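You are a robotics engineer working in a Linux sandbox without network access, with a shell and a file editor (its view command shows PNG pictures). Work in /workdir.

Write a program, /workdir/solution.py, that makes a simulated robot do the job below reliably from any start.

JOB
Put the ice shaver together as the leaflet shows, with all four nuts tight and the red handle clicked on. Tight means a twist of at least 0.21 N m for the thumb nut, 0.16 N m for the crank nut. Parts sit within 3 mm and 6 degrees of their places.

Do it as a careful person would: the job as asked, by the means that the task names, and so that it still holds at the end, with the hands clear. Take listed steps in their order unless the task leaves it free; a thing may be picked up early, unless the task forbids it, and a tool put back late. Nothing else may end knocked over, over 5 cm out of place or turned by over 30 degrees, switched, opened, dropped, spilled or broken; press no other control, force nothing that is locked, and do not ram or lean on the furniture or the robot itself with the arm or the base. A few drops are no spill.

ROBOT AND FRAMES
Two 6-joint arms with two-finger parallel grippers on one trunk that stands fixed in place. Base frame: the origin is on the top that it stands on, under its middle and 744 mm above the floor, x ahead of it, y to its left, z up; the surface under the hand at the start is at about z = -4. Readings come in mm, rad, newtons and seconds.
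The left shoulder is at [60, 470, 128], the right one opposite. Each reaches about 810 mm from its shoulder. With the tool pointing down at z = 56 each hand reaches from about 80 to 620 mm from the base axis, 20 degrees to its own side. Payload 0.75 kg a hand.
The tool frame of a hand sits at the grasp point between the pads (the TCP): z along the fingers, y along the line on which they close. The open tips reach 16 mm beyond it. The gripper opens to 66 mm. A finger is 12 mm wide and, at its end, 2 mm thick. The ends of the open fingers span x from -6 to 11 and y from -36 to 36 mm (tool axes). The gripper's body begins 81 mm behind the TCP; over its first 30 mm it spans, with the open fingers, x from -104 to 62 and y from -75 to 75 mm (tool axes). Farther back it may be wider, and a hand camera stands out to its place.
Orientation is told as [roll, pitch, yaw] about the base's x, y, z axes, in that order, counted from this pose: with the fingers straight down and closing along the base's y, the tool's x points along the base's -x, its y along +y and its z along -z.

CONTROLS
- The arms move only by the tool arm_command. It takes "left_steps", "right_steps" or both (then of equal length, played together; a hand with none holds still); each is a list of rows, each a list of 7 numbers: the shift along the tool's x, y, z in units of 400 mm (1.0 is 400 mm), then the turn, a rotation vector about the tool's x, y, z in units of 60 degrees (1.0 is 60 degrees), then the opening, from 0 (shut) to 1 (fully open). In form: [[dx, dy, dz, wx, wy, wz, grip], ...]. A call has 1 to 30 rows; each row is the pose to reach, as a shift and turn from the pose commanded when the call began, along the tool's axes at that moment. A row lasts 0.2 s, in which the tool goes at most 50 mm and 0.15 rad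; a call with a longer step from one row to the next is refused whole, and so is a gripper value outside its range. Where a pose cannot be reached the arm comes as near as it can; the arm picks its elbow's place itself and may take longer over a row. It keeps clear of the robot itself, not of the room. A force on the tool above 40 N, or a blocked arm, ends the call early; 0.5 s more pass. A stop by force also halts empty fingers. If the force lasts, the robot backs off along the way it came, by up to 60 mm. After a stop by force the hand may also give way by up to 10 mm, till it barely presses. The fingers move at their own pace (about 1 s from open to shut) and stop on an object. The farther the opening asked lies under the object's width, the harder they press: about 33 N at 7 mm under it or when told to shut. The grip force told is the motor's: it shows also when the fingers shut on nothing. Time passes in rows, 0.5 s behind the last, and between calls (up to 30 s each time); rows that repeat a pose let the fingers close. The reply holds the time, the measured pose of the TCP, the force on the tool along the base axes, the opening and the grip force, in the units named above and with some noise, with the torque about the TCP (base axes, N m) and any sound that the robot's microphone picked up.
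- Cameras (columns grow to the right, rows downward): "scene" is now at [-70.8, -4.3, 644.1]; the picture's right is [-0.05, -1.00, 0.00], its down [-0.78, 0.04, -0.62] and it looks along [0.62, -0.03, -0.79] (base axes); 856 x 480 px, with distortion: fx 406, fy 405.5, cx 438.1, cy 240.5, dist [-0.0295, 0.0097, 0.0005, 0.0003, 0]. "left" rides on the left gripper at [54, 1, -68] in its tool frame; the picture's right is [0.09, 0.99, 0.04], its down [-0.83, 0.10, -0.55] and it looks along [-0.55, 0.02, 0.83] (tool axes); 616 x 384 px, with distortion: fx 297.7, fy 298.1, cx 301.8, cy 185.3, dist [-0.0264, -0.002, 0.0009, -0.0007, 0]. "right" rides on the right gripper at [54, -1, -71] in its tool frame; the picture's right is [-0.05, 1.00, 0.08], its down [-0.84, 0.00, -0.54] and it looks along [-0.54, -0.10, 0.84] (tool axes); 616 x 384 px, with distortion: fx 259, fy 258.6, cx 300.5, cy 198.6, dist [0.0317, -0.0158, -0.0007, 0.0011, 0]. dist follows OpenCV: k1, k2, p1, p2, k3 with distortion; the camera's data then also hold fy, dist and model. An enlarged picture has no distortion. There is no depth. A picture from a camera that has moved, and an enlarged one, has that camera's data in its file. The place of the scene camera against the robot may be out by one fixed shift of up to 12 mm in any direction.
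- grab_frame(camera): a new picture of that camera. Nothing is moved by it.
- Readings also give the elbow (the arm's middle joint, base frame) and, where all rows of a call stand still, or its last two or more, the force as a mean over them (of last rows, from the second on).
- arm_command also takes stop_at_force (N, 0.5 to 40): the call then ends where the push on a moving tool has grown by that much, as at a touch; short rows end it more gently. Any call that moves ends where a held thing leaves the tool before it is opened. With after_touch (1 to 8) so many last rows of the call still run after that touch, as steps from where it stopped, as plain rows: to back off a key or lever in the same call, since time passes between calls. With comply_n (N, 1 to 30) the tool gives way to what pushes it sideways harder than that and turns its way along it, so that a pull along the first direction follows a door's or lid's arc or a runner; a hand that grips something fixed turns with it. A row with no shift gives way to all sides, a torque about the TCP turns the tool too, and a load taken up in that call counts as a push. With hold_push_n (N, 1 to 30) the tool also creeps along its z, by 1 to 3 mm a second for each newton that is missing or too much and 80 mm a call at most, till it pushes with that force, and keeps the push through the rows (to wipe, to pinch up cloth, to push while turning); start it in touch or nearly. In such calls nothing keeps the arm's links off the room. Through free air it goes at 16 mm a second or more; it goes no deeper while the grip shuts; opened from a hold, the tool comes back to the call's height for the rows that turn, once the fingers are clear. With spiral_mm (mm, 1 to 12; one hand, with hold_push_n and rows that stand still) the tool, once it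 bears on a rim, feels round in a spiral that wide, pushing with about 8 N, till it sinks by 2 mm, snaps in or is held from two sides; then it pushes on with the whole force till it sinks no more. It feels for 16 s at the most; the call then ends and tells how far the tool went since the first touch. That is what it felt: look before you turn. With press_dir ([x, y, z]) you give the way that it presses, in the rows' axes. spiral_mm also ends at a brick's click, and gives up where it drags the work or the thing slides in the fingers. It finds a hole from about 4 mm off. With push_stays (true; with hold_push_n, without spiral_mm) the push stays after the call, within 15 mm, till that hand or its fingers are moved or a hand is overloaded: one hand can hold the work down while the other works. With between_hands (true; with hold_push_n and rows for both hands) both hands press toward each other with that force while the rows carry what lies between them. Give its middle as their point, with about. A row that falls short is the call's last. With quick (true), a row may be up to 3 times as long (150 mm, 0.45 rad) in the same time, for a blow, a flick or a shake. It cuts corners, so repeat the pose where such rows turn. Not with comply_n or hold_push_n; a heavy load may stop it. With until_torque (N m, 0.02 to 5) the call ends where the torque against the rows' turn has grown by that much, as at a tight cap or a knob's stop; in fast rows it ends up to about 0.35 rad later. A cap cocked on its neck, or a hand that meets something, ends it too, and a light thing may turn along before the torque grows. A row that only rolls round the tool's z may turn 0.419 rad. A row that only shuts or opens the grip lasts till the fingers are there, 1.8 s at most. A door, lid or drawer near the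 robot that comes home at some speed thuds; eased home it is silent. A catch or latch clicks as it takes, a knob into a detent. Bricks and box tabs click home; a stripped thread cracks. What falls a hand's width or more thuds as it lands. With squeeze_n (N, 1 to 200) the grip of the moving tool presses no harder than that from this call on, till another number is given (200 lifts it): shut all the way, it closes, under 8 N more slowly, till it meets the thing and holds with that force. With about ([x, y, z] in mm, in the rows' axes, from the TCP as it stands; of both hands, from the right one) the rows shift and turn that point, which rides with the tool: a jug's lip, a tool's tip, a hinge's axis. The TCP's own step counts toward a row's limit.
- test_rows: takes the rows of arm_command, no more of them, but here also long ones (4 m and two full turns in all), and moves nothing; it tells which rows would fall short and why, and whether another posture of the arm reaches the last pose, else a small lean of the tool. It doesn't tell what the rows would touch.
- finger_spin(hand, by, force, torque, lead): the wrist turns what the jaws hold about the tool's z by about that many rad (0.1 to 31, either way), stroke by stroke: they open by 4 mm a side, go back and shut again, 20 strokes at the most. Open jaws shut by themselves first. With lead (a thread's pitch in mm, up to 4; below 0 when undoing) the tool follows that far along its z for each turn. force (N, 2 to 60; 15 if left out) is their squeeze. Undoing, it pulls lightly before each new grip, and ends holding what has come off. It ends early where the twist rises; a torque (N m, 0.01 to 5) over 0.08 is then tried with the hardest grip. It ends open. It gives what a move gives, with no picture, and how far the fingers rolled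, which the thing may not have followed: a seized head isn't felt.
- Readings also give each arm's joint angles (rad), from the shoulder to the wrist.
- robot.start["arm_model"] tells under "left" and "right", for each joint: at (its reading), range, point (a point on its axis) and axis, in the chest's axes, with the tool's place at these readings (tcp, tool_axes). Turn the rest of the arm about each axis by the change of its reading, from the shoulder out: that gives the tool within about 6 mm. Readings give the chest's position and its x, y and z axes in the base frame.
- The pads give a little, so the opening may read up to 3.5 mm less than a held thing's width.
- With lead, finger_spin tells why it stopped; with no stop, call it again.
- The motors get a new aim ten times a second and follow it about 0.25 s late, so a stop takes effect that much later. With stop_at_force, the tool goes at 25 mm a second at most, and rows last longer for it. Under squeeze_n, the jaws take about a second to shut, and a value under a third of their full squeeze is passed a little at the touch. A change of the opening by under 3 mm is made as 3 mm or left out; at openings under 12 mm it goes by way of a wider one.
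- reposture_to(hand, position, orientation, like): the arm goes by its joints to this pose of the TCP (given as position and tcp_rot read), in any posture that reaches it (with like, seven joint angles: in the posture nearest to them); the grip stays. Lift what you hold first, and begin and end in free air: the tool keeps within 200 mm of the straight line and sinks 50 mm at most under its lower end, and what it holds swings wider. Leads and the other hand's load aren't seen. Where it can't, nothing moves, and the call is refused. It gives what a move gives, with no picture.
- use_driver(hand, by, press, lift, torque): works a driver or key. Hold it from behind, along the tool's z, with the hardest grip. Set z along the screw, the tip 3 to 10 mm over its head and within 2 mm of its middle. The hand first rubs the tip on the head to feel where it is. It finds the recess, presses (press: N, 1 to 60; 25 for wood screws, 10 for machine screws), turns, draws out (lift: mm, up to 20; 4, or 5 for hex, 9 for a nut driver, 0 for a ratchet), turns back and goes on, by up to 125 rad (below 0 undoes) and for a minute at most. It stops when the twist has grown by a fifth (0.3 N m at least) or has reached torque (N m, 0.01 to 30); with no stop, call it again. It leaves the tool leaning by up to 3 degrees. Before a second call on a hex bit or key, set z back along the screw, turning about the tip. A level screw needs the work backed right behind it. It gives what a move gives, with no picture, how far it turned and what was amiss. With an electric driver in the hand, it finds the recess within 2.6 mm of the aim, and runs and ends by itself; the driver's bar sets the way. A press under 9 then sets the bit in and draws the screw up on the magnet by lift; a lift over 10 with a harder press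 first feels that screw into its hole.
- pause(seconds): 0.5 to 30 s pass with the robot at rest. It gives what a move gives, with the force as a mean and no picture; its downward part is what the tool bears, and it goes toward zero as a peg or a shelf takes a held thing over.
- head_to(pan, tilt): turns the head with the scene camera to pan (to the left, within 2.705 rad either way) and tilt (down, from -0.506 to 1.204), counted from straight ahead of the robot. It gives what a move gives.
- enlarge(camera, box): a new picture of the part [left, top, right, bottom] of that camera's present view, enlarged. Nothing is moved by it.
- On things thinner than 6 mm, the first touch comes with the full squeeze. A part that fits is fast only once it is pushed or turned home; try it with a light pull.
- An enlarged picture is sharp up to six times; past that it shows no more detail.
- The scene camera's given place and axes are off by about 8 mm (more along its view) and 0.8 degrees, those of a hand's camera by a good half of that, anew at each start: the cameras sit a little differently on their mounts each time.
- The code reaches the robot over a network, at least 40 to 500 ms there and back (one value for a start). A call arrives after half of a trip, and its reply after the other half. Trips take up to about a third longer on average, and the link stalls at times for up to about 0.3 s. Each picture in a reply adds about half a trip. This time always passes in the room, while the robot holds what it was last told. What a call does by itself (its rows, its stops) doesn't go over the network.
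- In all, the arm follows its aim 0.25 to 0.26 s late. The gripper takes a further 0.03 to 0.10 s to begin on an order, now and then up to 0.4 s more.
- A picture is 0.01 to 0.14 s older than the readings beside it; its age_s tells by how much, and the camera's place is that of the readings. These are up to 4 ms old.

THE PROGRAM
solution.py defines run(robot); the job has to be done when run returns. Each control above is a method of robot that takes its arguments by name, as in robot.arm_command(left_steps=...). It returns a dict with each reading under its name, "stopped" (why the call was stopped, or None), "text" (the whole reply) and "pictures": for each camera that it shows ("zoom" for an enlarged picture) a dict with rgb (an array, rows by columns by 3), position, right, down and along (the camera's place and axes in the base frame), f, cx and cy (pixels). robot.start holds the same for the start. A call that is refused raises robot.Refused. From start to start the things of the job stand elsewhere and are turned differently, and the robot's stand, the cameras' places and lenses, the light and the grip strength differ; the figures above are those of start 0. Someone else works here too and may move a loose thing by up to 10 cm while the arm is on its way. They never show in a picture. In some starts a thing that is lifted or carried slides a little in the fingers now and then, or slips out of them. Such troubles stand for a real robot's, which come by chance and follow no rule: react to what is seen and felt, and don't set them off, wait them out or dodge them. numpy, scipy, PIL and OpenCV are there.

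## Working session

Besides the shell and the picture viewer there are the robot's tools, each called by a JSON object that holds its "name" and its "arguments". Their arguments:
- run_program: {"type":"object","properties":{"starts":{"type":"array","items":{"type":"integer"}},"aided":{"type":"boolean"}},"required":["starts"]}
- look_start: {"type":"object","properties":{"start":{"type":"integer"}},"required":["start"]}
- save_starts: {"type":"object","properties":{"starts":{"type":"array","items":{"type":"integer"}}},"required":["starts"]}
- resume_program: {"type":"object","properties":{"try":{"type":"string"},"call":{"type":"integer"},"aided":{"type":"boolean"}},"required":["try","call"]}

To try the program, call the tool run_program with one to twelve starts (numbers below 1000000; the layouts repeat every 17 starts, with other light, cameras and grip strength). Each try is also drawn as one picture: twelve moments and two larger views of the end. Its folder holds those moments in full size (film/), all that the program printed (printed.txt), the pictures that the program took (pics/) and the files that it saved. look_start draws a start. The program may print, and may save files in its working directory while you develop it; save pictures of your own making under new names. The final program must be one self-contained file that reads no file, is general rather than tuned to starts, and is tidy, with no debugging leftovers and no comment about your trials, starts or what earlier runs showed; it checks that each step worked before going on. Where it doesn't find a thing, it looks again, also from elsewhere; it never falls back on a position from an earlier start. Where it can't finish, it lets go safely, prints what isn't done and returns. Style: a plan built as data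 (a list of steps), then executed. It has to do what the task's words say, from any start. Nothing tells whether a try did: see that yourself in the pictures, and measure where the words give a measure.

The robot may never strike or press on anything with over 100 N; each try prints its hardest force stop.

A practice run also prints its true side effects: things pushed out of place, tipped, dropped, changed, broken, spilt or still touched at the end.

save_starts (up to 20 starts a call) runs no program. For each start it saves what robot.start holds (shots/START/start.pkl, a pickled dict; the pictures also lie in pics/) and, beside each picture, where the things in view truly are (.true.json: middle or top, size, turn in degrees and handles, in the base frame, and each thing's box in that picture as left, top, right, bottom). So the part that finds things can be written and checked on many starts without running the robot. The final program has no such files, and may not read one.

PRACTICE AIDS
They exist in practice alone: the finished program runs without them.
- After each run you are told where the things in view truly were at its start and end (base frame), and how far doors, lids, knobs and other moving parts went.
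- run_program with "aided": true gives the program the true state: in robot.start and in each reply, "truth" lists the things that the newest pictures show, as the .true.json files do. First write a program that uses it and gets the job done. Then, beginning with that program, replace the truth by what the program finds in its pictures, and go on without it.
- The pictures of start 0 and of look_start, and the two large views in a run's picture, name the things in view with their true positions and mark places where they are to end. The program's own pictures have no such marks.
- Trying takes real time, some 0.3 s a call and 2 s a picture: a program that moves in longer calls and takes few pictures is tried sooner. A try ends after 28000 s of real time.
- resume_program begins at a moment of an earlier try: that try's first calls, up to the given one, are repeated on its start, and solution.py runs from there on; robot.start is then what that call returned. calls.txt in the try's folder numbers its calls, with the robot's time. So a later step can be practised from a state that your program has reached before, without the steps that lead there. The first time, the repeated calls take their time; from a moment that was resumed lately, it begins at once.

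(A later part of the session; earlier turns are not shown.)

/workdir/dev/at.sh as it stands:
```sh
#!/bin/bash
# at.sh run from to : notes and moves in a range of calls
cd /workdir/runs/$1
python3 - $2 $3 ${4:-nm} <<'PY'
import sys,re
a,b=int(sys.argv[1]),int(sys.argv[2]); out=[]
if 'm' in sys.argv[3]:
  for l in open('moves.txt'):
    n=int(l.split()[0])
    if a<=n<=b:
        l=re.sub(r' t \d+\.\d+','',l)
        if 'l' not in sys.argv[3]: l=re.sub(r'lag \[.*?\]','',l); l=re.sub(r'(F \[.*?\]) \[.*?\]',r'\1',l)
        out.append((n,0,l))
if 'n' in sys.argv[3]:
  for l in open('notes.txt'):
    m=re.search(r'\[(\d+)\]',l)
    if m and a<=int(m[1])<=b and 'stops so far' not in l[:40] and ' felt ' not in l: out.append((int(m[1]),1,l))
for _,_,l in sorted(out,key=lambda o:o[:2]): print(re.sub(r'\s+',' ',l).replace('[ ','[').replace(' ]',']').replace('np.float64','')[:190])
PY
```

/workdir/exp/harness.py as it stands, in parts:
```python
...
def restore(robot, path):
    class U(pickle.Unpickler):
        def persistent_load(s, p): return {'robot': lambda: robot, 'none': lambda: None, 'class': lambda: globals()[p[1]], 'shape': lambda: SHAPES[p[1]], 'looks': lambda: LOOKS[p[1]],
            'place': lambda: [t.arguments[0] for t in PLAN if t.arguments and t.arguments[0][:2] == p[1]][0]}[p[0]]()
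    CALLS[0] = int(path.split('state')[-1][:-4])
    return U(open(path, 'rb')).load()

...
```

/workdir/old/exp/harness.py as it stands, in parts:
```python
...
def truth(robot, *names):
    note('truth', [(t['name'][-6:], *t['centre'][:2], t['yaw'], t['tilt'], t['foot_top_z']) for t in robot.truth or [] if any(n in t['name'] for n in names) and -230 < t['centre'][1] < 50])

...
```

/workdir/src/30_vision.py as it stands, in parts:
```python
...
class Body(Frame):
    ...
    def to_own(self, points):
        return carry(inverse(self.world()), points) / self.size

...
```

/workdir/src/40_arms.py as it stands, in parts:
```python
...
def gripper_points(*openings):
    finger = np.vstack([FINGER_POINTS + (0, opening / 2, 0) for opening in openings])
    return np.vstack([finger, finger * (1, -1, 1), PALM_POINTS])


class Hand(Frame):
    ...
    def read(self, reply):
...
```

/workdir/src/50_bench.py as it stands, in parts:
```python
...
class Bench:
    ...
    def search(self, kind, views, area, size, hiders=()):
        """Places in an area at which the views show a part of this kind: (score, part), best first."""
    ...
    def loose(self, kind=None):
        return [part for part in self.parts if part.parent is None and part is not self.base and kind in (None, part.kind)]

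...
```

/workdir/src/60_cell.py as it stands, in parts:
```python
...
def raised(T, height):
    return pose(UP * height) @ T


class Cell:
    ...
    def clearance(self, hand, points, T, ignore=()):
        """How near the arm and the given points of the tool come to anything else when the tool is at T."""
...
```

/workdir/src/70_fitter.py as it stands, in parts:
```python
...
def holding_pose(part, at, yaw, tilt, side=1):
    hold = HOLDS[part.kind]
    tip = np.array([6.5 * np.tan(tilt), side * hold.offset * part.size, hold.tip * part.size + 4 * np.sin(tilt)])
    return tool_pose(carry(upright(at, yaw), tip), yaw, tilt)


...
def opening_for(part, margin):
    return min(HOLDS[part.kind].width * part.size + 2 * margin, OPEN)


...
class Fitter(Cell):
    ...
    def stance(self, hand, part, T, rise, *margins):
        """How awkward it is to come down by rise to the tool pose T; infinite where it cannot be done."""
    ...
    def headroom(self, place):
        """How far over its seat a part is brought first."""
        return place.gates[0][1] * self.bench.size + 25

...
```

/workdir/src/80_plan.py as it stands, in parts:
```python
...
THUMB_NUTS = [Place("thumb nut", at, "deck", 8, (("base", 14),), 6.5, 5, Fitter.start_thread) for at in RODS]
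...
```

```bash
cd /workdir; cat > dev/rel.py <<'E'
import ast,sys,re
for run in sys.argv[1:]:
    a=max(int(m[1]) for l in open(f'/workdir/runs/{run}/notes.txt') if (m:=re.search(r'\[(\d+)\] === STATE click',l)))
    out=[]
    for l in open(f'/workdir/runs/{run}/truth.txt'):
        n,r=l.split(' ',1)
        if int(n)<a: continue
        r={t[0]:t for t in ast.literal_eval(r)}
        if 'crank nut' in r and 'ed pusher' in r:
            v=int((r['crank nut'][3]-r['ed pusher'][3]+180)%360-180)
            if out and int(n)-out[-1][0]<2: out.pop()
            out.append((int(n),v,r['ed pusher'][4],r.get('crank arm',[0]*5)[4],r.get('e chamber',[0]*5)[4]))
    print(run,' '.join(f'{n}:{v}({a}{b}{c})' for n,v,a,b,c in out[-26:]))
E
python3 dev/rel.py 052_start18; awk -F'[][]' '$2>1640 && $2<2030' runs/052_start18/notes.txt | grep ' felt ' | awk '{printf "%s/%.0f/%.0f ", $4,$6,$7}'; echo; dev/at.sh 052_start18 1724 1734 ml | cut -c1-170; grep STATE runs/052_start18/notes.txt | awk '{printf "%s:%s ", $1, $(NF-4)}'
```

```text
052_start18 2041:148(230)
0.21/1/3 0.21/1/3 0.25/2/5 0.22/3/5 0.38/4/7 0.24/4/7 0.28/5/5 0.44/6/6 0.32/6/7 0.31/7/8 0.42/8/6 0.43/8/8 0.39/9/8 0.29/10/10 0.39/10/8 0.39/11/8 0.32/12/10 0.52/13/10 0.46/13/11 0.12/1/2 0.09/1/3 0.1/2/3 0.29/3/5 0.11/4/6 0.18/4/7 0.21/5/6 0.16/6/6 0.14/6/6 0.22/7/7 0.33/8/7 0.3/8/8 0.24/9/6 0.32/10/7 0.2/10/7 0.23/11/8 0.32/12/9 0.22/13/8 0.31/13/9 0.29/14/9 0.37/15/11 0.27/15/10 0.29/16/8 0.28/17/9 0.29/18/10 0.31/18/10 0.35/19/11 0.29/20/10 0.3/20/12 0.3/21/10 0.3/22/11 0.27/22/11 0.17/23/11 0.31/24/12 0.29/24/12 0.25/25/13 0.3/26/12 0.13/26/12 0.2/26/12 0.21/26/12 0.23/26/12 0.3/26/12 0.22/26/13 0.23/26/12 0.31/26/12 0.19/26/12 0.28/26/12 0.23/26/12 0.34/26/12 0.18/26/13 0.34/26/12 0.28/26/12 0.35/26/12 0.27/26/12 0.23/26/12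 0.29/26/12 0.3/26/13 0.32/26/12 0.26/26/13 0.32/26/13 0.44/26/12 0.36/26/12 0.39/26/12 0.39/26/11 0.38/26/12 0.47/26/11 0.32/26/11 0.36/26/12 0.37/26/11 0.29/26/12 0.3/26/11 0.33/26/13 0.37/26/11 0.41/26/11 0.36/26/11 0.38/26/11 0.35/26/11 0.41/26/11 0.37/26/12 0.41/26/11 0.31/26/10 0.36/26/12 0.35/26/12 0.37/26/12 0.34/26/12 0.28/26/12 0.33/26/10 0.41/26/12 0.4/26/12 0.35/26/11 0.34/26/12 0.35/26/12 0.35/26/11 0.3/26/11 0.25/26/12 0.3/26/13 0.28/26/12 0.32/26/12 0.3/26/12 0.35/26/12 0.28/26/12 0.37/26/12 0.41/26/12 0.34/26/12 0.47/26/12 0.47/26/12 
1725 right 9 tip [330.9 -65.9 235.5] q [0.97 0.63 0.68 0.03 1.72 0.1] lag [5. -10. 1. -1. 7. 4.] F [5.8 8.5 3.6] [0.13 -0.02 0.13] 38.1 follow 
1726 right 1 tip [328.9 -65.4 235.2] q [0.98 0.63 0.68 0.03 1.73 0.11] lag [-0. -12. 4. 2. 1. -0.] F [8.4 11. 4.6] [-0.08 0.12 0.04] 28.5 grip 
1727 left 1 tip [260. -35. 234.8] q [-0.83 0.43 1.74 -2.07 1.06 -2.36] lag [2. 23. 14. 18. -28. -17.] F [-6. 5.6 11.2] [0.28 -0.34 0.28] 53.7 push 
1728 left 1 tip [260. -35.4 234.8] q [-0.83 0.43 1.74 -2.08 1.05 -2.36] lag [4. 26. 14. 20. -22. -19.] F [-3. 5.4 10.1] [-0.45 -0.37 0.01] 53.4 push 
1729 left 1 tip [259.8 -35.4 234.9] q [-0.83 0.43 1.74 -2.08 1.05 -2.36] lag [5. 28. 14. 21. -23. -19.] F [-2.5 2.8 10.5] [-0.34 -0.42 0.04] 53.7 push 
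1730 left 1 tip [259.8 -35.4 234.9] q [-0.83 0.43 1.74 -2.08 1.05 -2.36] lag [5. 28. 14. 21. -24. -19.] F [-2.3 2.5 10.6] [-0.35 -0.37 -0.03] 53.7 push 
1731 right 10 tip [329.3 -63.5 235.2] q [0.95 0.67 0.62 0.11 1.78 -0.72] lag [-8. 13. -4. 1. 3. -19.] F [-9.4 -10.1 0.5] [-0.06 -0.08 -0.41] 28.2 follow 
1733 left 1 tip [259.2 -35. 235.4] q [-0.83 0.43 1.74 -2.07 1.06 -2.37] lag [-1. 2. -1. 8. 5. -12.] F [0.3 -3.1 -1.2] [0.15 0.06 0.05] 53.7 seat_probe 
1734 left 1 tip [257.6 -34.4 234.6] q [-0.83 0.43 1.74 -2.06 1.06 -2.38] lag [-2. 2. -0. -4. 1. 0.] F [-1.5 0.7 -0.6] [0.04 -0.03 0.17] 65.7 grip 
[60]:109.2 [101]:157.4 [176]:257.4 [230]:320.1 [305]:416.6 [355]:479.0 [400]:527.2 [548]:734.0 [607]:806.8 [756]:1013.9 [795]:1057.7 [935]:1247.8 [980]:1296.0 [1020]:1338.7 [1099]:1421.7 [1161]:1486.9 [1219]:1546.7 [1250]:1581.3 [1306]:1644.8 [1385]:1749.1 [1440]:1812.4 [1456]:1848.3 [2032]:2616.3 [2041]:2635.2 
```

```bash
cd /workdir; cat > dev/load.py <<'E'
import glob,os
exec(''.join(open(p).read() for p in sorted(glob.glob('/workdir/src/*.py')))+open('/workdir/exp/harness.py').read())
def note(loud,*a): print(*a)
E
cat > dev/t.py <<'E'
exec(open('/workdir/dev/load.py').read())
F=restore(None,'/workdir/runs/052_start11/state1134.pkl')
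for p in F.bench.loose(): print(p.kind,p.p.round())
part=F.bench.loose('thumb nut')[0]; hand=F.right; place=THUMB_NUTS[2]
seat=raised(F.seat(place),9.5); rise=F.headroom(place)-9.5
print([F.bench.trays[1].to_own(part.p)])
for tilt in (0,10,20,30):
    print(tilt,'put',[round(F.stance(hand,part,holding_pose(part,seat[:3,3],np.radians(y),np.radians(tilt)),rise,4),1) for y in range(-90,180,30)])
    pts=gripper_points(opening_for(part,6),opening_for(part,1))
    print(tilt,'room',[round(F.clearance(hand,pts,holding_pose(part,part.p,np.radians(y),np.radians(tilt)),[part]),1) for y in range(-90,105,15)])
E
python3 dev/t.py; ls runs/052_start11/pics | tail -5
```

```text
head [ 309. -379.    1.]
disc [ 374. -255.    1.]
chamber [ 373. -342.    1.]
bush [ 314. -262.    1.]
crank nut [293. 248.   1.]
crank [ 245. -254.    8.]
pusher [ 389. -445.    4.]
thumb nut [ 228. -400.    1.]
handle [ 238. -449.    1.]
[array([-90.94, -40.83,   8.14])]
0 put [1.7, 1.5, 1.4, 1.2, 1.0, 1.0, 1.2, 1.3, 1.5]
0 room [-2.0, -1.7, -1.8, -1.6, -1.5, -3.1, -0.4, 0.8, -1.3, -1.8, -1.7, -1.8, -2.0]
10 put [1.8, 1.7, 1.6, 1.4, 1.2, 1.0, 1.3, 1.5, 1.7]
10 room [-2.0, -1.3, -1.8, -2.1, -0.3, -0.1, -0.2, 2.2, -1.7, -1.4, -2.1, -1.3, -1.7]
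20 put [1.9, 1.9, 1.9, 1.7, 1.4, 1.1, 1.5, 1.8, 1.9]
20 room [-1.9, -1.6, -1.6, -1.1, 1.1, 2.7, 1.4, 1.2, -1.6, -3.6, -1.3, -1.7, -1.7]
30 put [2.0, 2.1, 2.1, 2.0, 1.7, 1.2, 1.8, 2.1, 2.1]
30 room [-1.9, -2.1, -1.7, -1.8, 1.8, 3.3, 2.9, 0.6, -1.7, -5.2, -2.9, -1.9, -1.8]
997_left.png
998_zoom.json
998_zoom.png
999_zoom.json
999_zoom.png
```

```bash
cd /workdir; cat > dev/rel.py <<'E'
import ast,sys,re
for run in sys.argv[1:]:
    N=[int(m[1]) for l in open(f'/workdir/runs/{run}/notes.txt') if (m:=re.search(r'\[(\d+)\] inspect crank nut',l))]
    out=[]
    for l in open(f'/workdir/runs/{run}/truth.txt'):
        n,r=l.split(' ',1)
        if int(n) not in N: continue
        r={t[0]:t for t in ast.literal_eval(r)}
        if 'crank nut' in r and 'ed pusher' in r:
            v=int((r['crank nut'][3]-r['ed pusher'][3]+180)%360-180)
            out.append((int(n),v,int(r['ed pusher'][3]),r['ed pusher'][4],r.get('crank arm',[0]*5)[4],r.get('e chamber',[0]*5)[4]))
    print(run,' '.join(f'{n}:{v}/{p}({a}{b}{c})' for n,v,p,a,b,c in out[-22:]))
E
python3 dev/rel.py 052_start18; grep -h gripped runs/049_*/notes.txt runs/052*/notes.txt | awk '{print int($NF)}' | sort -n | uniq -c | tr '\n' ' '; grep gripped runs/052_start18/notes.txt | tail -1; head -c 1500 runs/052_start18/pics/$(ls runs/052_start18/pics | grep true | tail -1)
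```

```text
052_start18 1547:-106/-151(130) 1556:135/-152(130) 1566:15/-152(130) 1574:-106/-152(130) 1582:134/-152(130) 1591:15/-153(130) 1600:-105/-153(130) 1609:157/-173(230) 1617:156/69(230) 1626:156/-49(230) 1635:156/-168(230) 1644:155/73(230) 1652:155/-46(230) 1661:155/-122(230) 1711:152/-170(230) 1716:151/-170(230) 1723:151/-170(230) 1771:152/162(220) 1778:152/162(220) 1847:152/52(231) 1921:152/-48(341) 2024:148/-123(452)
      8 26      13 27      13 29      21 30      35 31      56 32      50 33   [1396] gripped 27.0 28.97 32.9head: error reading 'runs/052_start18/pics/': Is a directory
```

```bash
cd /workdir; ls; ls src exp dev; wc -l src/* exp/harness.py exp/probe.py; cat dev/build.sh
```

```text
dev
exp
old
pics
runs
shots
solution.py
src
start0
dev:
a.jpg
a.png
an1.py
an2.py
an3.py
at.sh
b.jpg
b.png
bodies.pkl
build.sh
c.png
cal.py
cal16.pkl
cal3.pkl
cal5.pkl
dry.py
ends.py
felt.py
fing.py
last.sh
load.py
m0.png
m1.png
mont.py
nut.py
ov.py
post.py
reach.py
rel.py
screws.py
stiff.py
sub.py
sv.py
t.py
tools.py
top.py
track.py
tray.py
turns.py
x0.py

exp:
harness.py
probe.py
r.py
survey_log.py

src:
10_geometry.py
20_shapes.py
25_parts.py
30_vision.py
40_arms.py
50_bench.py
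60_cell.py
70_fitter.py
80_plan.py
   101 src/10_geometry.py
   135 src/20_shapes.py
   101 src/25_parts.py
   259 src/30_vision.py
   343 src/40_arms.py
   193 src/50_bench.py
   268 src/60_cell.py
   620 src/70_fitter.py
    74 src/80_plan.py
    75 exp/harness.py
    23 exp/probe.py
  2192 total
#!/bin/bash
# build.sh [extra files]: solution.py from src plus development additions
cd /workdir; cat src/*.py "$@" > solution.py; python3 -c "compile(open('/workdir/solution.py').read(),'s','exec')"
```

```bash
cd /workdir; cat src/10_geometry* src/20_shapes* src/25_parts*
```

```text
"""Assembles the ice shaver with two arms, guided by shape models fitted to the camera pictures."""

from collections import namedtuple
from itertools import islice, product

import cv2
import numpy as np
from scipy.ndimage import label, maximum_filter
from scipy.spatial import ConvexHull
from scipy.spatial.transform import Rotation

# ---------------------------------------------------------------- geometry

UP = np.array([0.0, 0.0, 1.0])
DOWN = np.diag([-1.0, 1.0, -1.0])


def pose(p=(0, 0, 0), R=None):
    T = np.eye(4)
    T[:3, 3] = p
    if R is not None:
        T[:3, :3] = R
    return T


def turn(vector):
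    return cv2.Rodrigues(np.array(vector, float))[0]


def turn_vector(R):
    return Rotation.from_matrix(R[:3, :3]).as_rotvec()


def inverse(T):
    return pose(-T[:3, :3].T @ T[:3, 3], T[:3, :3].T)


def carry(T, points):
    return np.asarray(points, float) @ T[:3, :3].T + T[:3, 3]


def step_pose(step):
    return pose(step[:3], turn(step[3:]))


def step_between(A, B):
    """Shift and turn from pose A to pose B, in A's axes."""
    D = inverse(A) @ B
    return np.r_[D[:3, 3], turn_vector(D)]


def upright(p, yaw=0.0):
    return pose(p, turn(UP * yaw))


def turned(T, yaw):
    return pose(T[:3, 3], turn(UP * yaw) @ T[:3, :3])


def yaw_of(T):
    return np.arctan2(T[1, 0], T[0, 0])


def lean_of(T):
    return np.arccos(np.clip(T[2, 2], -1, 1))


def wrap(angle, period=2 * np.pi):
    return (angle + period / 2) % period - period / 2


def norm(v):
    return np.linalg.norm(v, axis=-1)


def unit(v):
    return v / (norm(v)[..., None] + 1e-12)


class Frame:
    """A pose that rides on another frame, or on the room."""

    def __init__(self, T, parent=None):
        self.T, self.parent = T, parent

    def world(self):
        return self.T if self.parent is None else self.parent.world() @ self.T

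    def chain(self):
        return [self] + ([] if self.parent is None else self.parent.chain())

    def attach(self, parent):
        T = self.world()
        self.T = T if parent is None else inverse(parent.world()) @ T
        self.parent = parent

    @property
    def p(self):
        return self.world()[:3, 3].copy()


# ---------------------------------------------------------------- shapes

class Shape:
    """The edges that a part shows and the solids with which it hides others (mm, at nominal size)."""

    def __init__(self, opaque=True):
        self.rings, self.walls, self.lines, self.domes = [], [], [], []
        self.tubes, self.blocks = [], []
        self.opaque = opaque
        self.corners, self.ball = np.zeros((0, 3)), (np.zeros(3), 0.0)

    def enclose(self, corners):
        self.corners = np.vstack([self.corners, corners])
        middle = (self.corners.min(0) + self.corners.max(0)) / 2
        self.ball = middle, norm(self.corners - middle).max()
        return self

    def ring(self, r, z, at=(0, 0)):
        self.rings.append((*at, r, z))
        return self

    def wall(self, r0, z0, r1, z1, at=(0, 0)):
        self.walls.append((*at, r0, z0, r1, z1))
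        return self

    def solid(self, r, z0, z1, bore=0, at=(0, 0)):
        self.tubes.append((*at, bore, r, z0, z1))
        return self.enclose(np.vstack([circle(12) * r + (*at, z) for z in (z0, z1)]))

    def drum(self, r, z0, z1, bore=0, at=(0, 0)):
        return self.ring(r, z0, at).ring(r, z1, at).wall(r, z0, r, z1, at).solid(r, z0, z1, bore, at)

    def pin(self, r, z0, z1, at=(0, 0)):
        """A drum with a chamfered top."""
        return self.ring(r, z0, at).ring(r - 0.7, z1, at).wall(r, z0, r, z1 - 1, at).solid(r, z0, z1 - 0.7, 0, at)

    def dome(self, r, z, bend, low, high):
        """A rounded shoulder: an arc of radius bend about (r, z), between two slopes, turned about the axis."""
        self.domes.append((r, z, bend, low, high))
        return self

    def line(self, a, b):
        self.lines.append((np.array(a, float), np.array(b, float)))
        return self

    def block(self, corners):
        self.blocks.append(np.unique(ConvexHull(corners).equations.round(6), axis=0))
        return self.enclose(corners)

    def outline(self, eye, gap):
        """Points and tangents of all edges and silhouettes, as seen from eye, about gap apart."""
        pieces = []

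        def straight(a, b):
            n = max(int(norm(b - a) / gap), 1)
            pieces.append((a + np.outer((np.arange(n) + 0.5) / n, b - a), np.tile(unit(b - a), (n, 1))))

        def round_about(r):
            return circle(max(int(2 * np.pi * r / gap), 10))

        for x, y, r, z in self.rings:
            out = round_about(r)
            pieces.append((out * r + (x, y, z), np.c_[-out[:, 1], out[:, 0], out[:, 2]]))
        for x, y, r0, z0, r1, z1 in self.walls:
            d = eye - (x, y, z0)
            reach = (r0 + (r1 - r0) / (z1 - z0) * d[2]) / max(norm(d[:2]), 1e-6)
            for side in (-1, 1):
                if abs(reach) < 0.95:
                    a = np.arctan2(d[1], d[0]) + side * np.arccos(reach)
                    out = np.array([np.cos(a), np.sin(a), 0])
                    straight(out * r0 + (x, y, z0), out * r1 + (x, y, z1))
                else:
                    pieces.append((np.zeros((0, 3)), np.zeros((0, 3))))
        for a, b in self.lines:
            straight(a, b)
        for r, z, bend, low, high in self.domes:
            out = round_about(8 * (r + bend))
            d = eye - (out * r + UP * z)
            across, height = (d * out).sum(1), d[:, 2]
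            spread = np.arccos(np.minimum(bend / np.hypot(across, height), 1))
            slope = np.concatenate([wrap(np.arctan2(height, across) + s * spread) for s in (-1, 1)])
            out = np.vstack([out, out])
            normal = out * np.cos(slope)[:, None] + np.outer(np.sin(slope), UP)
            P = out * r + UP * z + bend * normal
            way = np.cumsum(np.minimum(norm(P - np.roll(P, 1, 0)), gap)) // gap
            keep = (slope > low) & (slope < high) & (way != np.roll(way, 1))
            pieces.append((P[keep], unit(np.cross(normal, eye - P))[keep]))
        edge = np.concatenate([np.full(len(P), i) for i, (P, _) in enumerate(pieces)])
        return np.vstack([P for P, _ in pieces]), np.vstack([t for _, t in pieces]), edge

    def hides(self, P, eye, shrink=0.25):
        """Which of the points lie behind or inside this shape."""
        d = eye - P
        hidden = np.zeros(len(P), bool)
        rise = np.where(np.abs(d[:, 2]) < 1e-6, 1e-6, d[:, 2])
        flat = d[:, 0] ** 2 + d[:, 1] ** 2 + 1e-9
        for x, y, bore, r, z0, z1 in self.tubes:
            ta, tb = (z0 + shrink - P[:, 2]) / rise, (z1 - shrink - P[:, 2]) / rise
            t0, t1 = np.maximum(np.minimum(ta, tb), 0), np.minimum(np.maximum(ta, tb), 1)
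            px, py = P[:, 0] - x, P[:, 1] - y
            b, c = px * d[:, 0] + py * d[:, 1], px * px + py * py
            near, first, last = ((flat * t + 2 * b) * t + c for t in (np.clip(-b / flat, t0, t1), t0, t1))
            inner = (bore + shrink) ** 2 if bore else -1
            hidden |= (t0 < t1) & (near < (r - shrink) ** 2) & (np.maximum(first, last) > inner)
        for planes in self.blocks:
            outside, rate = P @ planes[:, :3].T + planes[:, 3] + shrink, d @ planes[:, :3].T + 1e-12
            t = -outside / rate
            hidden |= np.where(rate < 0, t, 0).max(1).clip(0) < np.where(rate > 0, t, 1).min(1).clip(None, 1)
        return hidden

    def distance(self, P):
        """How far each point lies outside the shape."""
        least = np.full(len(P), np.inf)
        for x, y, bore, r, z0, z1 in self.tubes:
            radius = np.hypot(P[:, 0] - x, P[:, 1] - y)
            across = np.maximum(radius - r, bore - radius) if bore else radius - r
            height = np.maximum(P[:, 2] - z1, z0 - P[:, 2])
            least = np.minimum(least, np.hypot(across.clip(0), height.clip(0)) + np.maximum(across, height).clip(None, 0))
        for planes in self.blocks:
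            least = np.minimum(least, (P @ planes[:, :3].T + planes[:, 3]).max(1))
        return least

    def points(self):
        return np.vstack([self.outline(np.array(eye), 6.0)[0] for eye in ((500.0, 0, 20), (0, 500.0, 20))])


def circle(count):
    a = np.linspace(0, 2 * np.pi, count, endpoint=False)
    return np.c_[np.cos(a), np.sin(a), 0 * a]


def box(xs, ys, zs):
    return np.array([(x, y, z) for x in xs for y in ys for z in zs], float)


# ---------------------------------------------------------------- the parts (mm, at nominal size)

ROD_CIRCLE = 74.0
ROD_ANGLES = np.radians([90, 210, 330])
RODS = [(ROD_CIRCLE * np.cos(a), ROD_CIRCLE * np.sin(a)) for a in ROD_ANGLES]
PIN = (75.0, 0.0)
TRAY = 8.0


def base_shape():
    shape = Shape().solid(94, 0, 12).solid(91, 0, 15).dome(91.1, 11, 4, -0.1, 1.5)
    shape.drum(34, 15, 20, 30.5).ring(29.5, 18).ring(29.5, 15).solid(31, 14, 18, 29.5)
    for at in RODS:
        shape.wall(3.9, 15, 3.9, 115, at).solid(3.9, 12, 116, 0, at)
        shape.ring(3.9, 15, at).ring(3.9, 104.3, at).ring(2.95, 116.8, at)
    return shape


def deck_shape():
    shape = Shape().drum(46, 0, 8, 23).ring(23, 8).ring(23, 0).drum(34, 8, 26, 29.7).ring(31.5, 26).ring(29.7, 8)
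    for a, at in zip(ROD_ANGLES, RODS):
        T = upright((0, 0, 0), a)
        shape.drum(14, 0, 8, 4.7, at).ring(4.7, 8, at).block(carry(T, box((40, 66), (-11, 11), (0, 8.6))))
        for y in (-11, 11):
            for z in (0, 8):
                shape.line(*carry(T, [(45, y, z), (65, y, z)]))
    return shape


def crank_shape():
    shape = Shape().drum(12, 0, 20, 4.5).ring(4.4, 20).pin(3.3, 10, 28, PIN).block(box((10, 83), (-7, 7), (2, 10)))
    for y, z in ((6.8, 2.3), (6.8, 9.8)):
        shape.line((11, -y, z), (82, -y, z)).line((11, y, z), (82, y, z)).line((76 + y, -6, z), (76 + y, 6, z))
    return shape


def cup_shape():
    shape = Shape().ring(30.2, 52).ring(29.4, 52).wall(28.2, 2, 30.2, 52).dome(26.2, 2, 2, -1.5, 0)
    return shape.solid(27, 0, 1.5).solid(28.2, 1, 20, 27.5).solid(28.9, 19, 37, 28.2).solid(29.6, 36, 52, 28.95)


def chamber_shape():
    return Shape(opaque=False).ring(28.7, 2).ring(29, 61.6).ring(25.2, 61.5).wall(29, 2, 29, 62).solid(29, 0, 62, 25.3)


def handle_shape():
    shape = Shape().ring(8.8, 0).wall(8.8, 0, 8.8, 22).solid(8.8, 0, 40).solid(12, 26, 38)
    return shape.dome(3, 32.9, 10.5, 0, 1.3).dome(7.4, 26.5, 6, -1.1, 0)


def nut_shape(bore):
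    return Shape().drum(13.8, 4, 15, bore).drum(9, 0, 4, bore).ring(bore, 15)


def tray_shape(depth, width):
    """The rim of a tray."""
    shape, corners = Shape(), box((-depth / 2, depth / 2), (-width / 2, width / 2), (0,))[[0, 1, 3, 2]]
    for a, b in zip(corners, np.roll(corners, 1, 0)):
        foot = np.array([a, b, a - 4 * np.sign(a), b - 4 * np.sign(b)])
        shape.block(np.vstack([foot, foot + UP * 14])).line(a, b).line(a + UP * 14, b + UP * 14)
    return shape


SHAPES = {
    "left tray": tray_shape(250, 290),
    "right tray": tray_shape(220, 270),
    "base": base_shape(),
    "cup": cup_shape(),
    "leg": Shape().drum(10, 0, 80, 4.5).ring(4.5, 78.5),
    "deck": deck_shape(),
    "thumb nut": nut_shape(4.25),
    "disc": Shape().drum(29, 0, 3).drum(5.95, 3, 15.1),
    "chamber": chamber_shape(),
    "pusher": Shape().drum(24.25, 7.9, 13.4).pin(7, 13.4, 84).pin(4.35, 84, 101.7).pin(2.8, 101.7, 112.8),
    "head": Shape().drum(29, 6.7, 22, 10).drum(24.8, 1.8, 6.7, 10).ring(11.5, 22).ring(10.3, 20.5),
    "bush": Shape().drum(15, 13, 23, 7.3).drum(9.9, 1, 13, 7.3).ring(7.3, 23),
    "crank": crank_shape(),
    "crank nut": nut_shape(3.25),
    "handle": handle_shape(),
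}

Looks = namedtuple("Looks", "count colour patch level period")
LOOKS = {
    "base": Looks(1, "teal", (55, 15), 0, 120),
    "cup": Looks(1, None, (0, 0), TRAY, 0),
    "leg": Looks(3, "pale", (8, 80), TRAY, 0),
    "deck": Looks(1, "teal", (40, 8), TRAY, 120),
    "thumb nut": Looks(3, "yellow", (10, 15), TRAY, 0),
    "disc": Looks(1, "pale", (25, 3), TRAY, 0),
    "chamber": Looks(1, None, (0, 0), TRAY, 0),
    "pusher": Looks(1, "pale", (18, 13), TRAY + 3, 0),
    "head": Looks(1, "teal", (20, 22), TRAY, 0),
    "bush": Looks(1, "yellow", (11, 23), TRAY, 0),
    "crank": Looks(1, "pale", (8, 20), TRAY + 7, 360),
    "crank nut": Looks(1, "black", (10, 15), TRAY, 0),
    "handle": Looks(1, "red", (8, 32), TRAY, 0),
}


LEANING = ("pusher", "crank", "handle")
```

```bash
cd /workdir; cat src/30_vision*
```

```text
# ---------------------------------------------------------------- pictures

class Body(Frame):
    """A shape at a pose; size is its scale against the nominal one."""

    def __init__(self, shape, T, size=1.0, parent=None):
        super().__init__(T, parent)
        self.shape, self.size = shape, size

    @property
    def middle(self):
        return self.to_world(self.shape.ball[0])

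    def may_hide(self, other, eye):
        a, b = self.middle - eye, other.middle - eye
        reach = sum(np.arcsin(min(body.shape.ball[1] * body.size / norm(d), 1)) for body, d in ((self, a), (other, b)))
        return a @ b > np.cos(reach) * norm(a) * norm(b)

    def to_world(self, points):
        return carry(self.world(), np.asarray(points, float) * self.size)

    def to_own(self, points):
        return carry(inverse(self.world()), points) / self.size

    def gap(self, points):
        return self.size * self.shape.distance(self.to_own(points)).min()


def camera_pose(picture):
    axes = np.array([picture["right"], picture["down"], picture["along"]], float).T
    return pose(picture["position"], Rotation.from_matrix(axes).as_matrix())


class View:
    """A picture with its lens, taken from a camera frame."""

    def __init__(self, picture, camera):
        self.camera = camera
        self.rgb = np.asarray(picture["rgb"])
        self.smooth = cv2.GaussianBlur(self.rgb.astype(np.float32), (0, 0), 0.8)
        self.f = np.array([picture["f"], picture.get("fy", picture["f"])], float)
        self.centre = np.array([picture["cx"], picture["cy"]], float)
        self.dist = np.array(picture.get("dist", np.zeros(5)), float)
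        self.limits = np.array(self.rgb.shape[1::-1])
        self.field, self.blur, self.blurred = None, 0.0, None

    def project(self, points):
        c = carry(inverse(self.camera.world()), points)
        depth = np.maximum(c[..., 2], 1.0)
        x, y = np.clip(c[..., 0] / depth, -1.7, 1.7), np.clip(c[..., 1] / depth, -1.2, 1.2)
        if self.dist.any():
            k1, k2, p1, p2, k3 = self.dist
            r2 = np.minimum(x * x + y * y, 2.8)
            gain = 1 + r2 * (k1 + r2 * (k2 + r2 * k3))
            x, y = (x * gain + 2 * p1 * x * y + p2 * (r2 + 2 * x * x),
                    y * gain + p1 * (r2 + 2 * y * y) + 2 * p2 * x * y)
        return np.stack([x, y], -1) * self.f + self.centre

    def inside(self, pixels, margin=3):
        half = (self.limits - 1) / 2
        return (np.abs(pixels[..., 0] - half[0]) < half[0] - margin) & (np.abs(pixels[..., 1] - half[1]) < half[1] - margin)

    def pixel_size(self, point):
        return max(carry(inverse(self.camera.world()), point)[2], 60.0) / self.f[0]

    def edges(self, body, hiders, gap=4.0):
        """The body's visible edge points, their pixels and their normals in the picture."""
        eye = self.camera.p
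        P, tangent, edge = body.shape.outline(body.to_own(eye), gap * self.pixel_size(body.to_world(UP * 20)))
        P, tangent = body.to_world(P), tangent @ body.world()[:3, :3].T
        u = self.project(P)
        seen = np.flatnonzero(self.inside(u))
        for other in hiders:
            if len(seen) and other.shape.opaque and other.may_hide(body, eye):
                seen = seen[~other.shape.hides(other.to_own(P[seen]), other.to_own(eye))]
        P, u = P[seen], u[seen]
        along = unit(self.project(P + 0.05 * tangent[seen]) - u)
        return P, u, np.c_[-along[:, 1], along[:, 0]], edge[seen]

    def direction_field(self, blur):
        """Edge direction at each pixel as a doubled-angle vector, of length near 1 on a clear edge."""
        if self.field is None:
            image = cv2.GaussianBlur(self.smooth, (0, 0), 0.6)
            gx, gy = (cv2.Sobel(image, cv2.CV_32F, i, 1 - i, scale=0.125) for i in (1, 0))
            xx, xy, yy = (gx * gx).sum(2), (gx * gy).sum(2), (gy * gy).sum(2)
            power = xx + yy
            floor = 3 * np.median(power) + 2 + 0.5 * cv2.GaussianBlur(power, (0, 0), 2.5)
            self.field = np.dstack([xx - yy, 2 * xy]) / (power + floor)[..., None]
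        if abs(blur - self.blur) > 0.05 * blur:
            self.blur, self.blurred = blur, cv2.GaussianBlur(self.field, (0, 0), blur) * float(np.hypot(1, blur / 1.6))
        return self.blurred

    def agreement(self, pixels, normals, blur):
        """How well the picture's edges run as told at these pixels, from -1 to 1."""
        index = np.rint(pixels).astype(int)
        field = self.direction_field(blur)[index[..., 1].clip(0, self.limits[1] - 1),
                                           index[..., 0].clip(0, self.limits[0] - 1)]
        nx, ny = normals[..., 0], normals[..., 1]
        return (field[..., 0] * (nx * nx - ny * ny) + field[..., 1] * 2 * nx * ny) * self.inside(pixels, 0)

    def crossings(self, pixels, normals, reach):
        """Offsets along each normal at which the picture has an edge, and how clear each one is."""
        offsets = np.arange(-reach - 2, reach + 2.1, 1.0)
        line = pixels[:, None] + offsets[:, None] * normals[:, None]
        side = np.c_[-normals[:, 1], normals[:, 0]][:, None]
        left, mid, right = (cv2.remap(self.smooth, (line + k * side).astype(np.float32), None, cv2.INTER_LINEAR,
                                      borderMode=cv2.BORDER_REPLICATE) for k in (-1.5, 0, 1.5))
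        profile = (left + mid + right) / 3
        slope = norm(profile[:, 2:] - profile[:, :-2]) / 2
        before, here, after = slope[:, :-2], slope[:, 1:-1], slope[:, 2:]
        askew = norm(right - left)[:, 2:-2] / 3
        peak = (here > before) & (here >= after)
        shift = np.where(peak, 0.5 * (after - before) / np.maximum(2 * here - before - after, 1e-6), 0)
        return offsets[2:-2] + shift, peak * here ** 2 / (here ** 2 + 4 * askew ** 2 + 3.0 ** 2) * (here > 1.2)

    def colour(self, points):
        u = np.rint(self.project(points)).astype(int).clip(0, self.limits - 1)
        return np.median(self.smooth[u[..., 1], u[..., 0]], -2)


class Loose:
    """A frame that a fit may move, with what is believed of it beforehand."""

    def __init__(self, frame, spread, mean=None):
        self.frame = frame
        self.mean = frame.T.copy() if mean is None else mean
        spread = np.asarray(spread, float)
        self.weight = np.diag(spread ** -2.0) if spread.ndim == 1 else np.linalg.inv(spread)
        self.covariance = None


class Trace:
    """The edges of one body in one view, with the picture's edges near them."""

    def __init__(self, view, body, hiders, loose, reach):
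        self.view, self.body = view, body
        self.P, self.u, self.n, self.edge = view.edges(body, hiders)
        self.count = len(self.P)
        self.match = np.zeros(self.count)
        if not self.count:
            return
        self.offset, self.clear = view.crossings(self.u, self.n, reach)
        pull = np.stack([((view.project(self.P + 0.05 * e) - self.u) * self.n).sum(1) for e in np.eye(3)], 1) / 0.05
        self.J = np.zeros((self.count, 6 * len(loose)))
        for i, item in enumerate(loose):
            sign = (item.frame in body.chain()) - (item.frame in view.camera.chain())
            if sign:
                T = item.frame.world()
                own = pull @ T[:3, :3]
                self.J[:, 6 * i:6 * i + 6] = sign * np.c_[own, np.cross(carry(inverse(T), self.P), own)]
        self.noise = np.hypot(0.5, 0.15 / view.pixel_size(self.P.mean(0))) * np.sqrt(1 + self.count / 40)

    def targets(self, step, window):
        """Where each point's edge is taken to be, and how much that counts."""
        weight = self.clear * np.exp(-0.5 * ((self.offset - (self.J @ step)[:, None]) / window) ** 2)
        self.match = weight.max(1)
        weight = weight ** 2
        total = weight.sum(1) + 1e-9
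        self.found = (weight * self.offset).sum(1) / total
        return self.found, self.match / self.noise ** 2


def fit(sights, loose, windows=(4, 2, 1.2)):
    """Moves the loose frames until the bodies' edges lie on the pictures' edges.

    sights holds (view, bodies, hiders). Returns the last traces by (view, body).
    """
    size = 6 * len(loose)
    for window in windows:
        traces = [Trace(view, body, hiders, loose, int(2.5 * window) + 2)
                  for view, bodies, hiders in sights for body in bodies]
        prior, pull = np.zeros((size, size)), np.zeros(size)
        for i, item in enumerate(loose):
            own = slice(6 * i, 6 * i + 6)
            prior[own, own] = item.weight
            pull[own] = item.weight @ step_between(item.frame.T, item.mean)
        step = np.zeros(size)
        for _ in range(5):
            H, g = prior.copy(), pull.copy()
            for trace in traces:
                if trace.count:
                    found, weight = trace.targets(step, window)
                    H += trace.J.T @ (trace.J * weight[:, None])
                    g += trace.J.T @ (weight * found)
            step = np.linalg.solve(H, g)
        covariance = np.linalg.inv(H)
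        for i, item in enumerate(loose):
            own = slice(6 * i, 6 * i + 6)
            item.frame.T = item.frame.T @ step_pose(step[own])
            item.covariance = covariance[own, own]
    return {(trace.view, trace.body): trace for trace in traces}


def best_view(views, point):
    return min(views, key=lambda view: (np.abs(view.project(point) - view.limits / 2) - view.limits / 2).max())


def scan(views, part, reach, grid, yaws):
    """The three likeliest places of a part, slid level by up to reach and turned by the yaws: (score, pose)."""
    start = part.T
    xs, ys = (np.arange(-r, r + grid / 2, grid) for r in reach)
    shifts = np.dstack(np.meshgrid(xs, ys, 0.0, indexing="ij"))
    hopeful = part.looks_right(views, shifts)
    scores = np.zeros((len(yaws), len(xs), len(ys)))
    for layer, yaw in zip(scores, yaws if hopeful.any() else ()):
        part.T = turned(start, yaw)
        view = best_view(views, part.middle)
        blur = max(0.5 * grid / view.pixel_size(part.p), 0.7)
        P, _, normals, _ = view.edges(part, [part], 3.0)
        some = slice(None, None, len(P) // 110 + 1)
        if len(P) > 8:
            pixels = view.project(P[some] + shifts[hopeful, None])
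            layer[hopeful] = view.agreement(pixels, normals[some], blur).clip(-1, 0.8).mean(-1)
    part.T = start
    best = scores.max(0)
    peaks = np.argwhere((best == maximum_filter(best, int(8 / grid) | 1)) & (best > 0.15))
    return [(best[i, j], pose(shifts[i, j]) @ turned(start, yaws[scores[:, i, j].argmax()]))
            for i, j in sorted(peaks, key=lambda k: -best[tuple(k)])[:3]]


def likeliest(sights, T, ranges, keep=1):
    """Tries every shift and turn in the six ranges, about the pose T and along its axes, on the bodies in sight.

    Returns the best of them as transforms of the room.
    """
    steps = np.stack(np.meshgrid(*ranges, indexing="ij"), -1)
    flat = steps.reshape(-1, 6)
    turns = Rotation.from_rotvec(flat[:, 3:] @ T[:3, :3].T).as_matrix()
    shifts = T[:3, 3] - turns @ T[:3, 3] + flat[:, :3] @ T[:3, :3].T
    scores = -0.03 * norm(flat / (np.abs(flat).max(0) + 1e-9))
    for view, bodies, hiders in sights:
        found = [view.edges(body, hiders, 5.0) for body in bodies]
        P, normals = (np.vstack([item[k] for item in found]) for k in (0, 2))
        some = slice(None, None, len(P) * len(flat) // 3000000 + 1)
        for batch in np.array_split(np.arange(len(flat)), len(flat) // 1000 + 1):
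            moved = P[some] @ turns[batch].transpose(0, 2, 1) + shifts[batch, None]
            scores[batch] += view.agreement(view.project(moved), normals[some], 2.0).sum(1) / (len(P[some]) + 20)
    scores = scores.reshape(steps.shape[:-1])
    peaks = sorted(np.flatnonzero(scores == maximum_filter(scores, 3)), key=lambda k: -scores.flat[k])
    return [pose(shifts[k], turns[k]) for k in peaks[:keep]]


def span(reach, step):
    return np.arange(-(reach // step), reach // step + 1) * step


def likeness(view, body, hiders, blur=0.7):
    """How well a picture bears a body out: near 0 where nothing is, about 0.6 where it is."""
    _, pixels, normals, _ = view.edges(body, [body, *hiders], 3.0)
    return view.agreement(pixels, normals, blur).sum() / (len(pixels) + 10)


def quality(traces, body=None):
    """The share of edge points, of one body or of all, that the pictures bear out."""
    match = [trace.match for (_, other), trace in traces.items() if body in (None, other)]
    match = np.concatenate(match + [np.zeros(3)])
    return match.mean()
```

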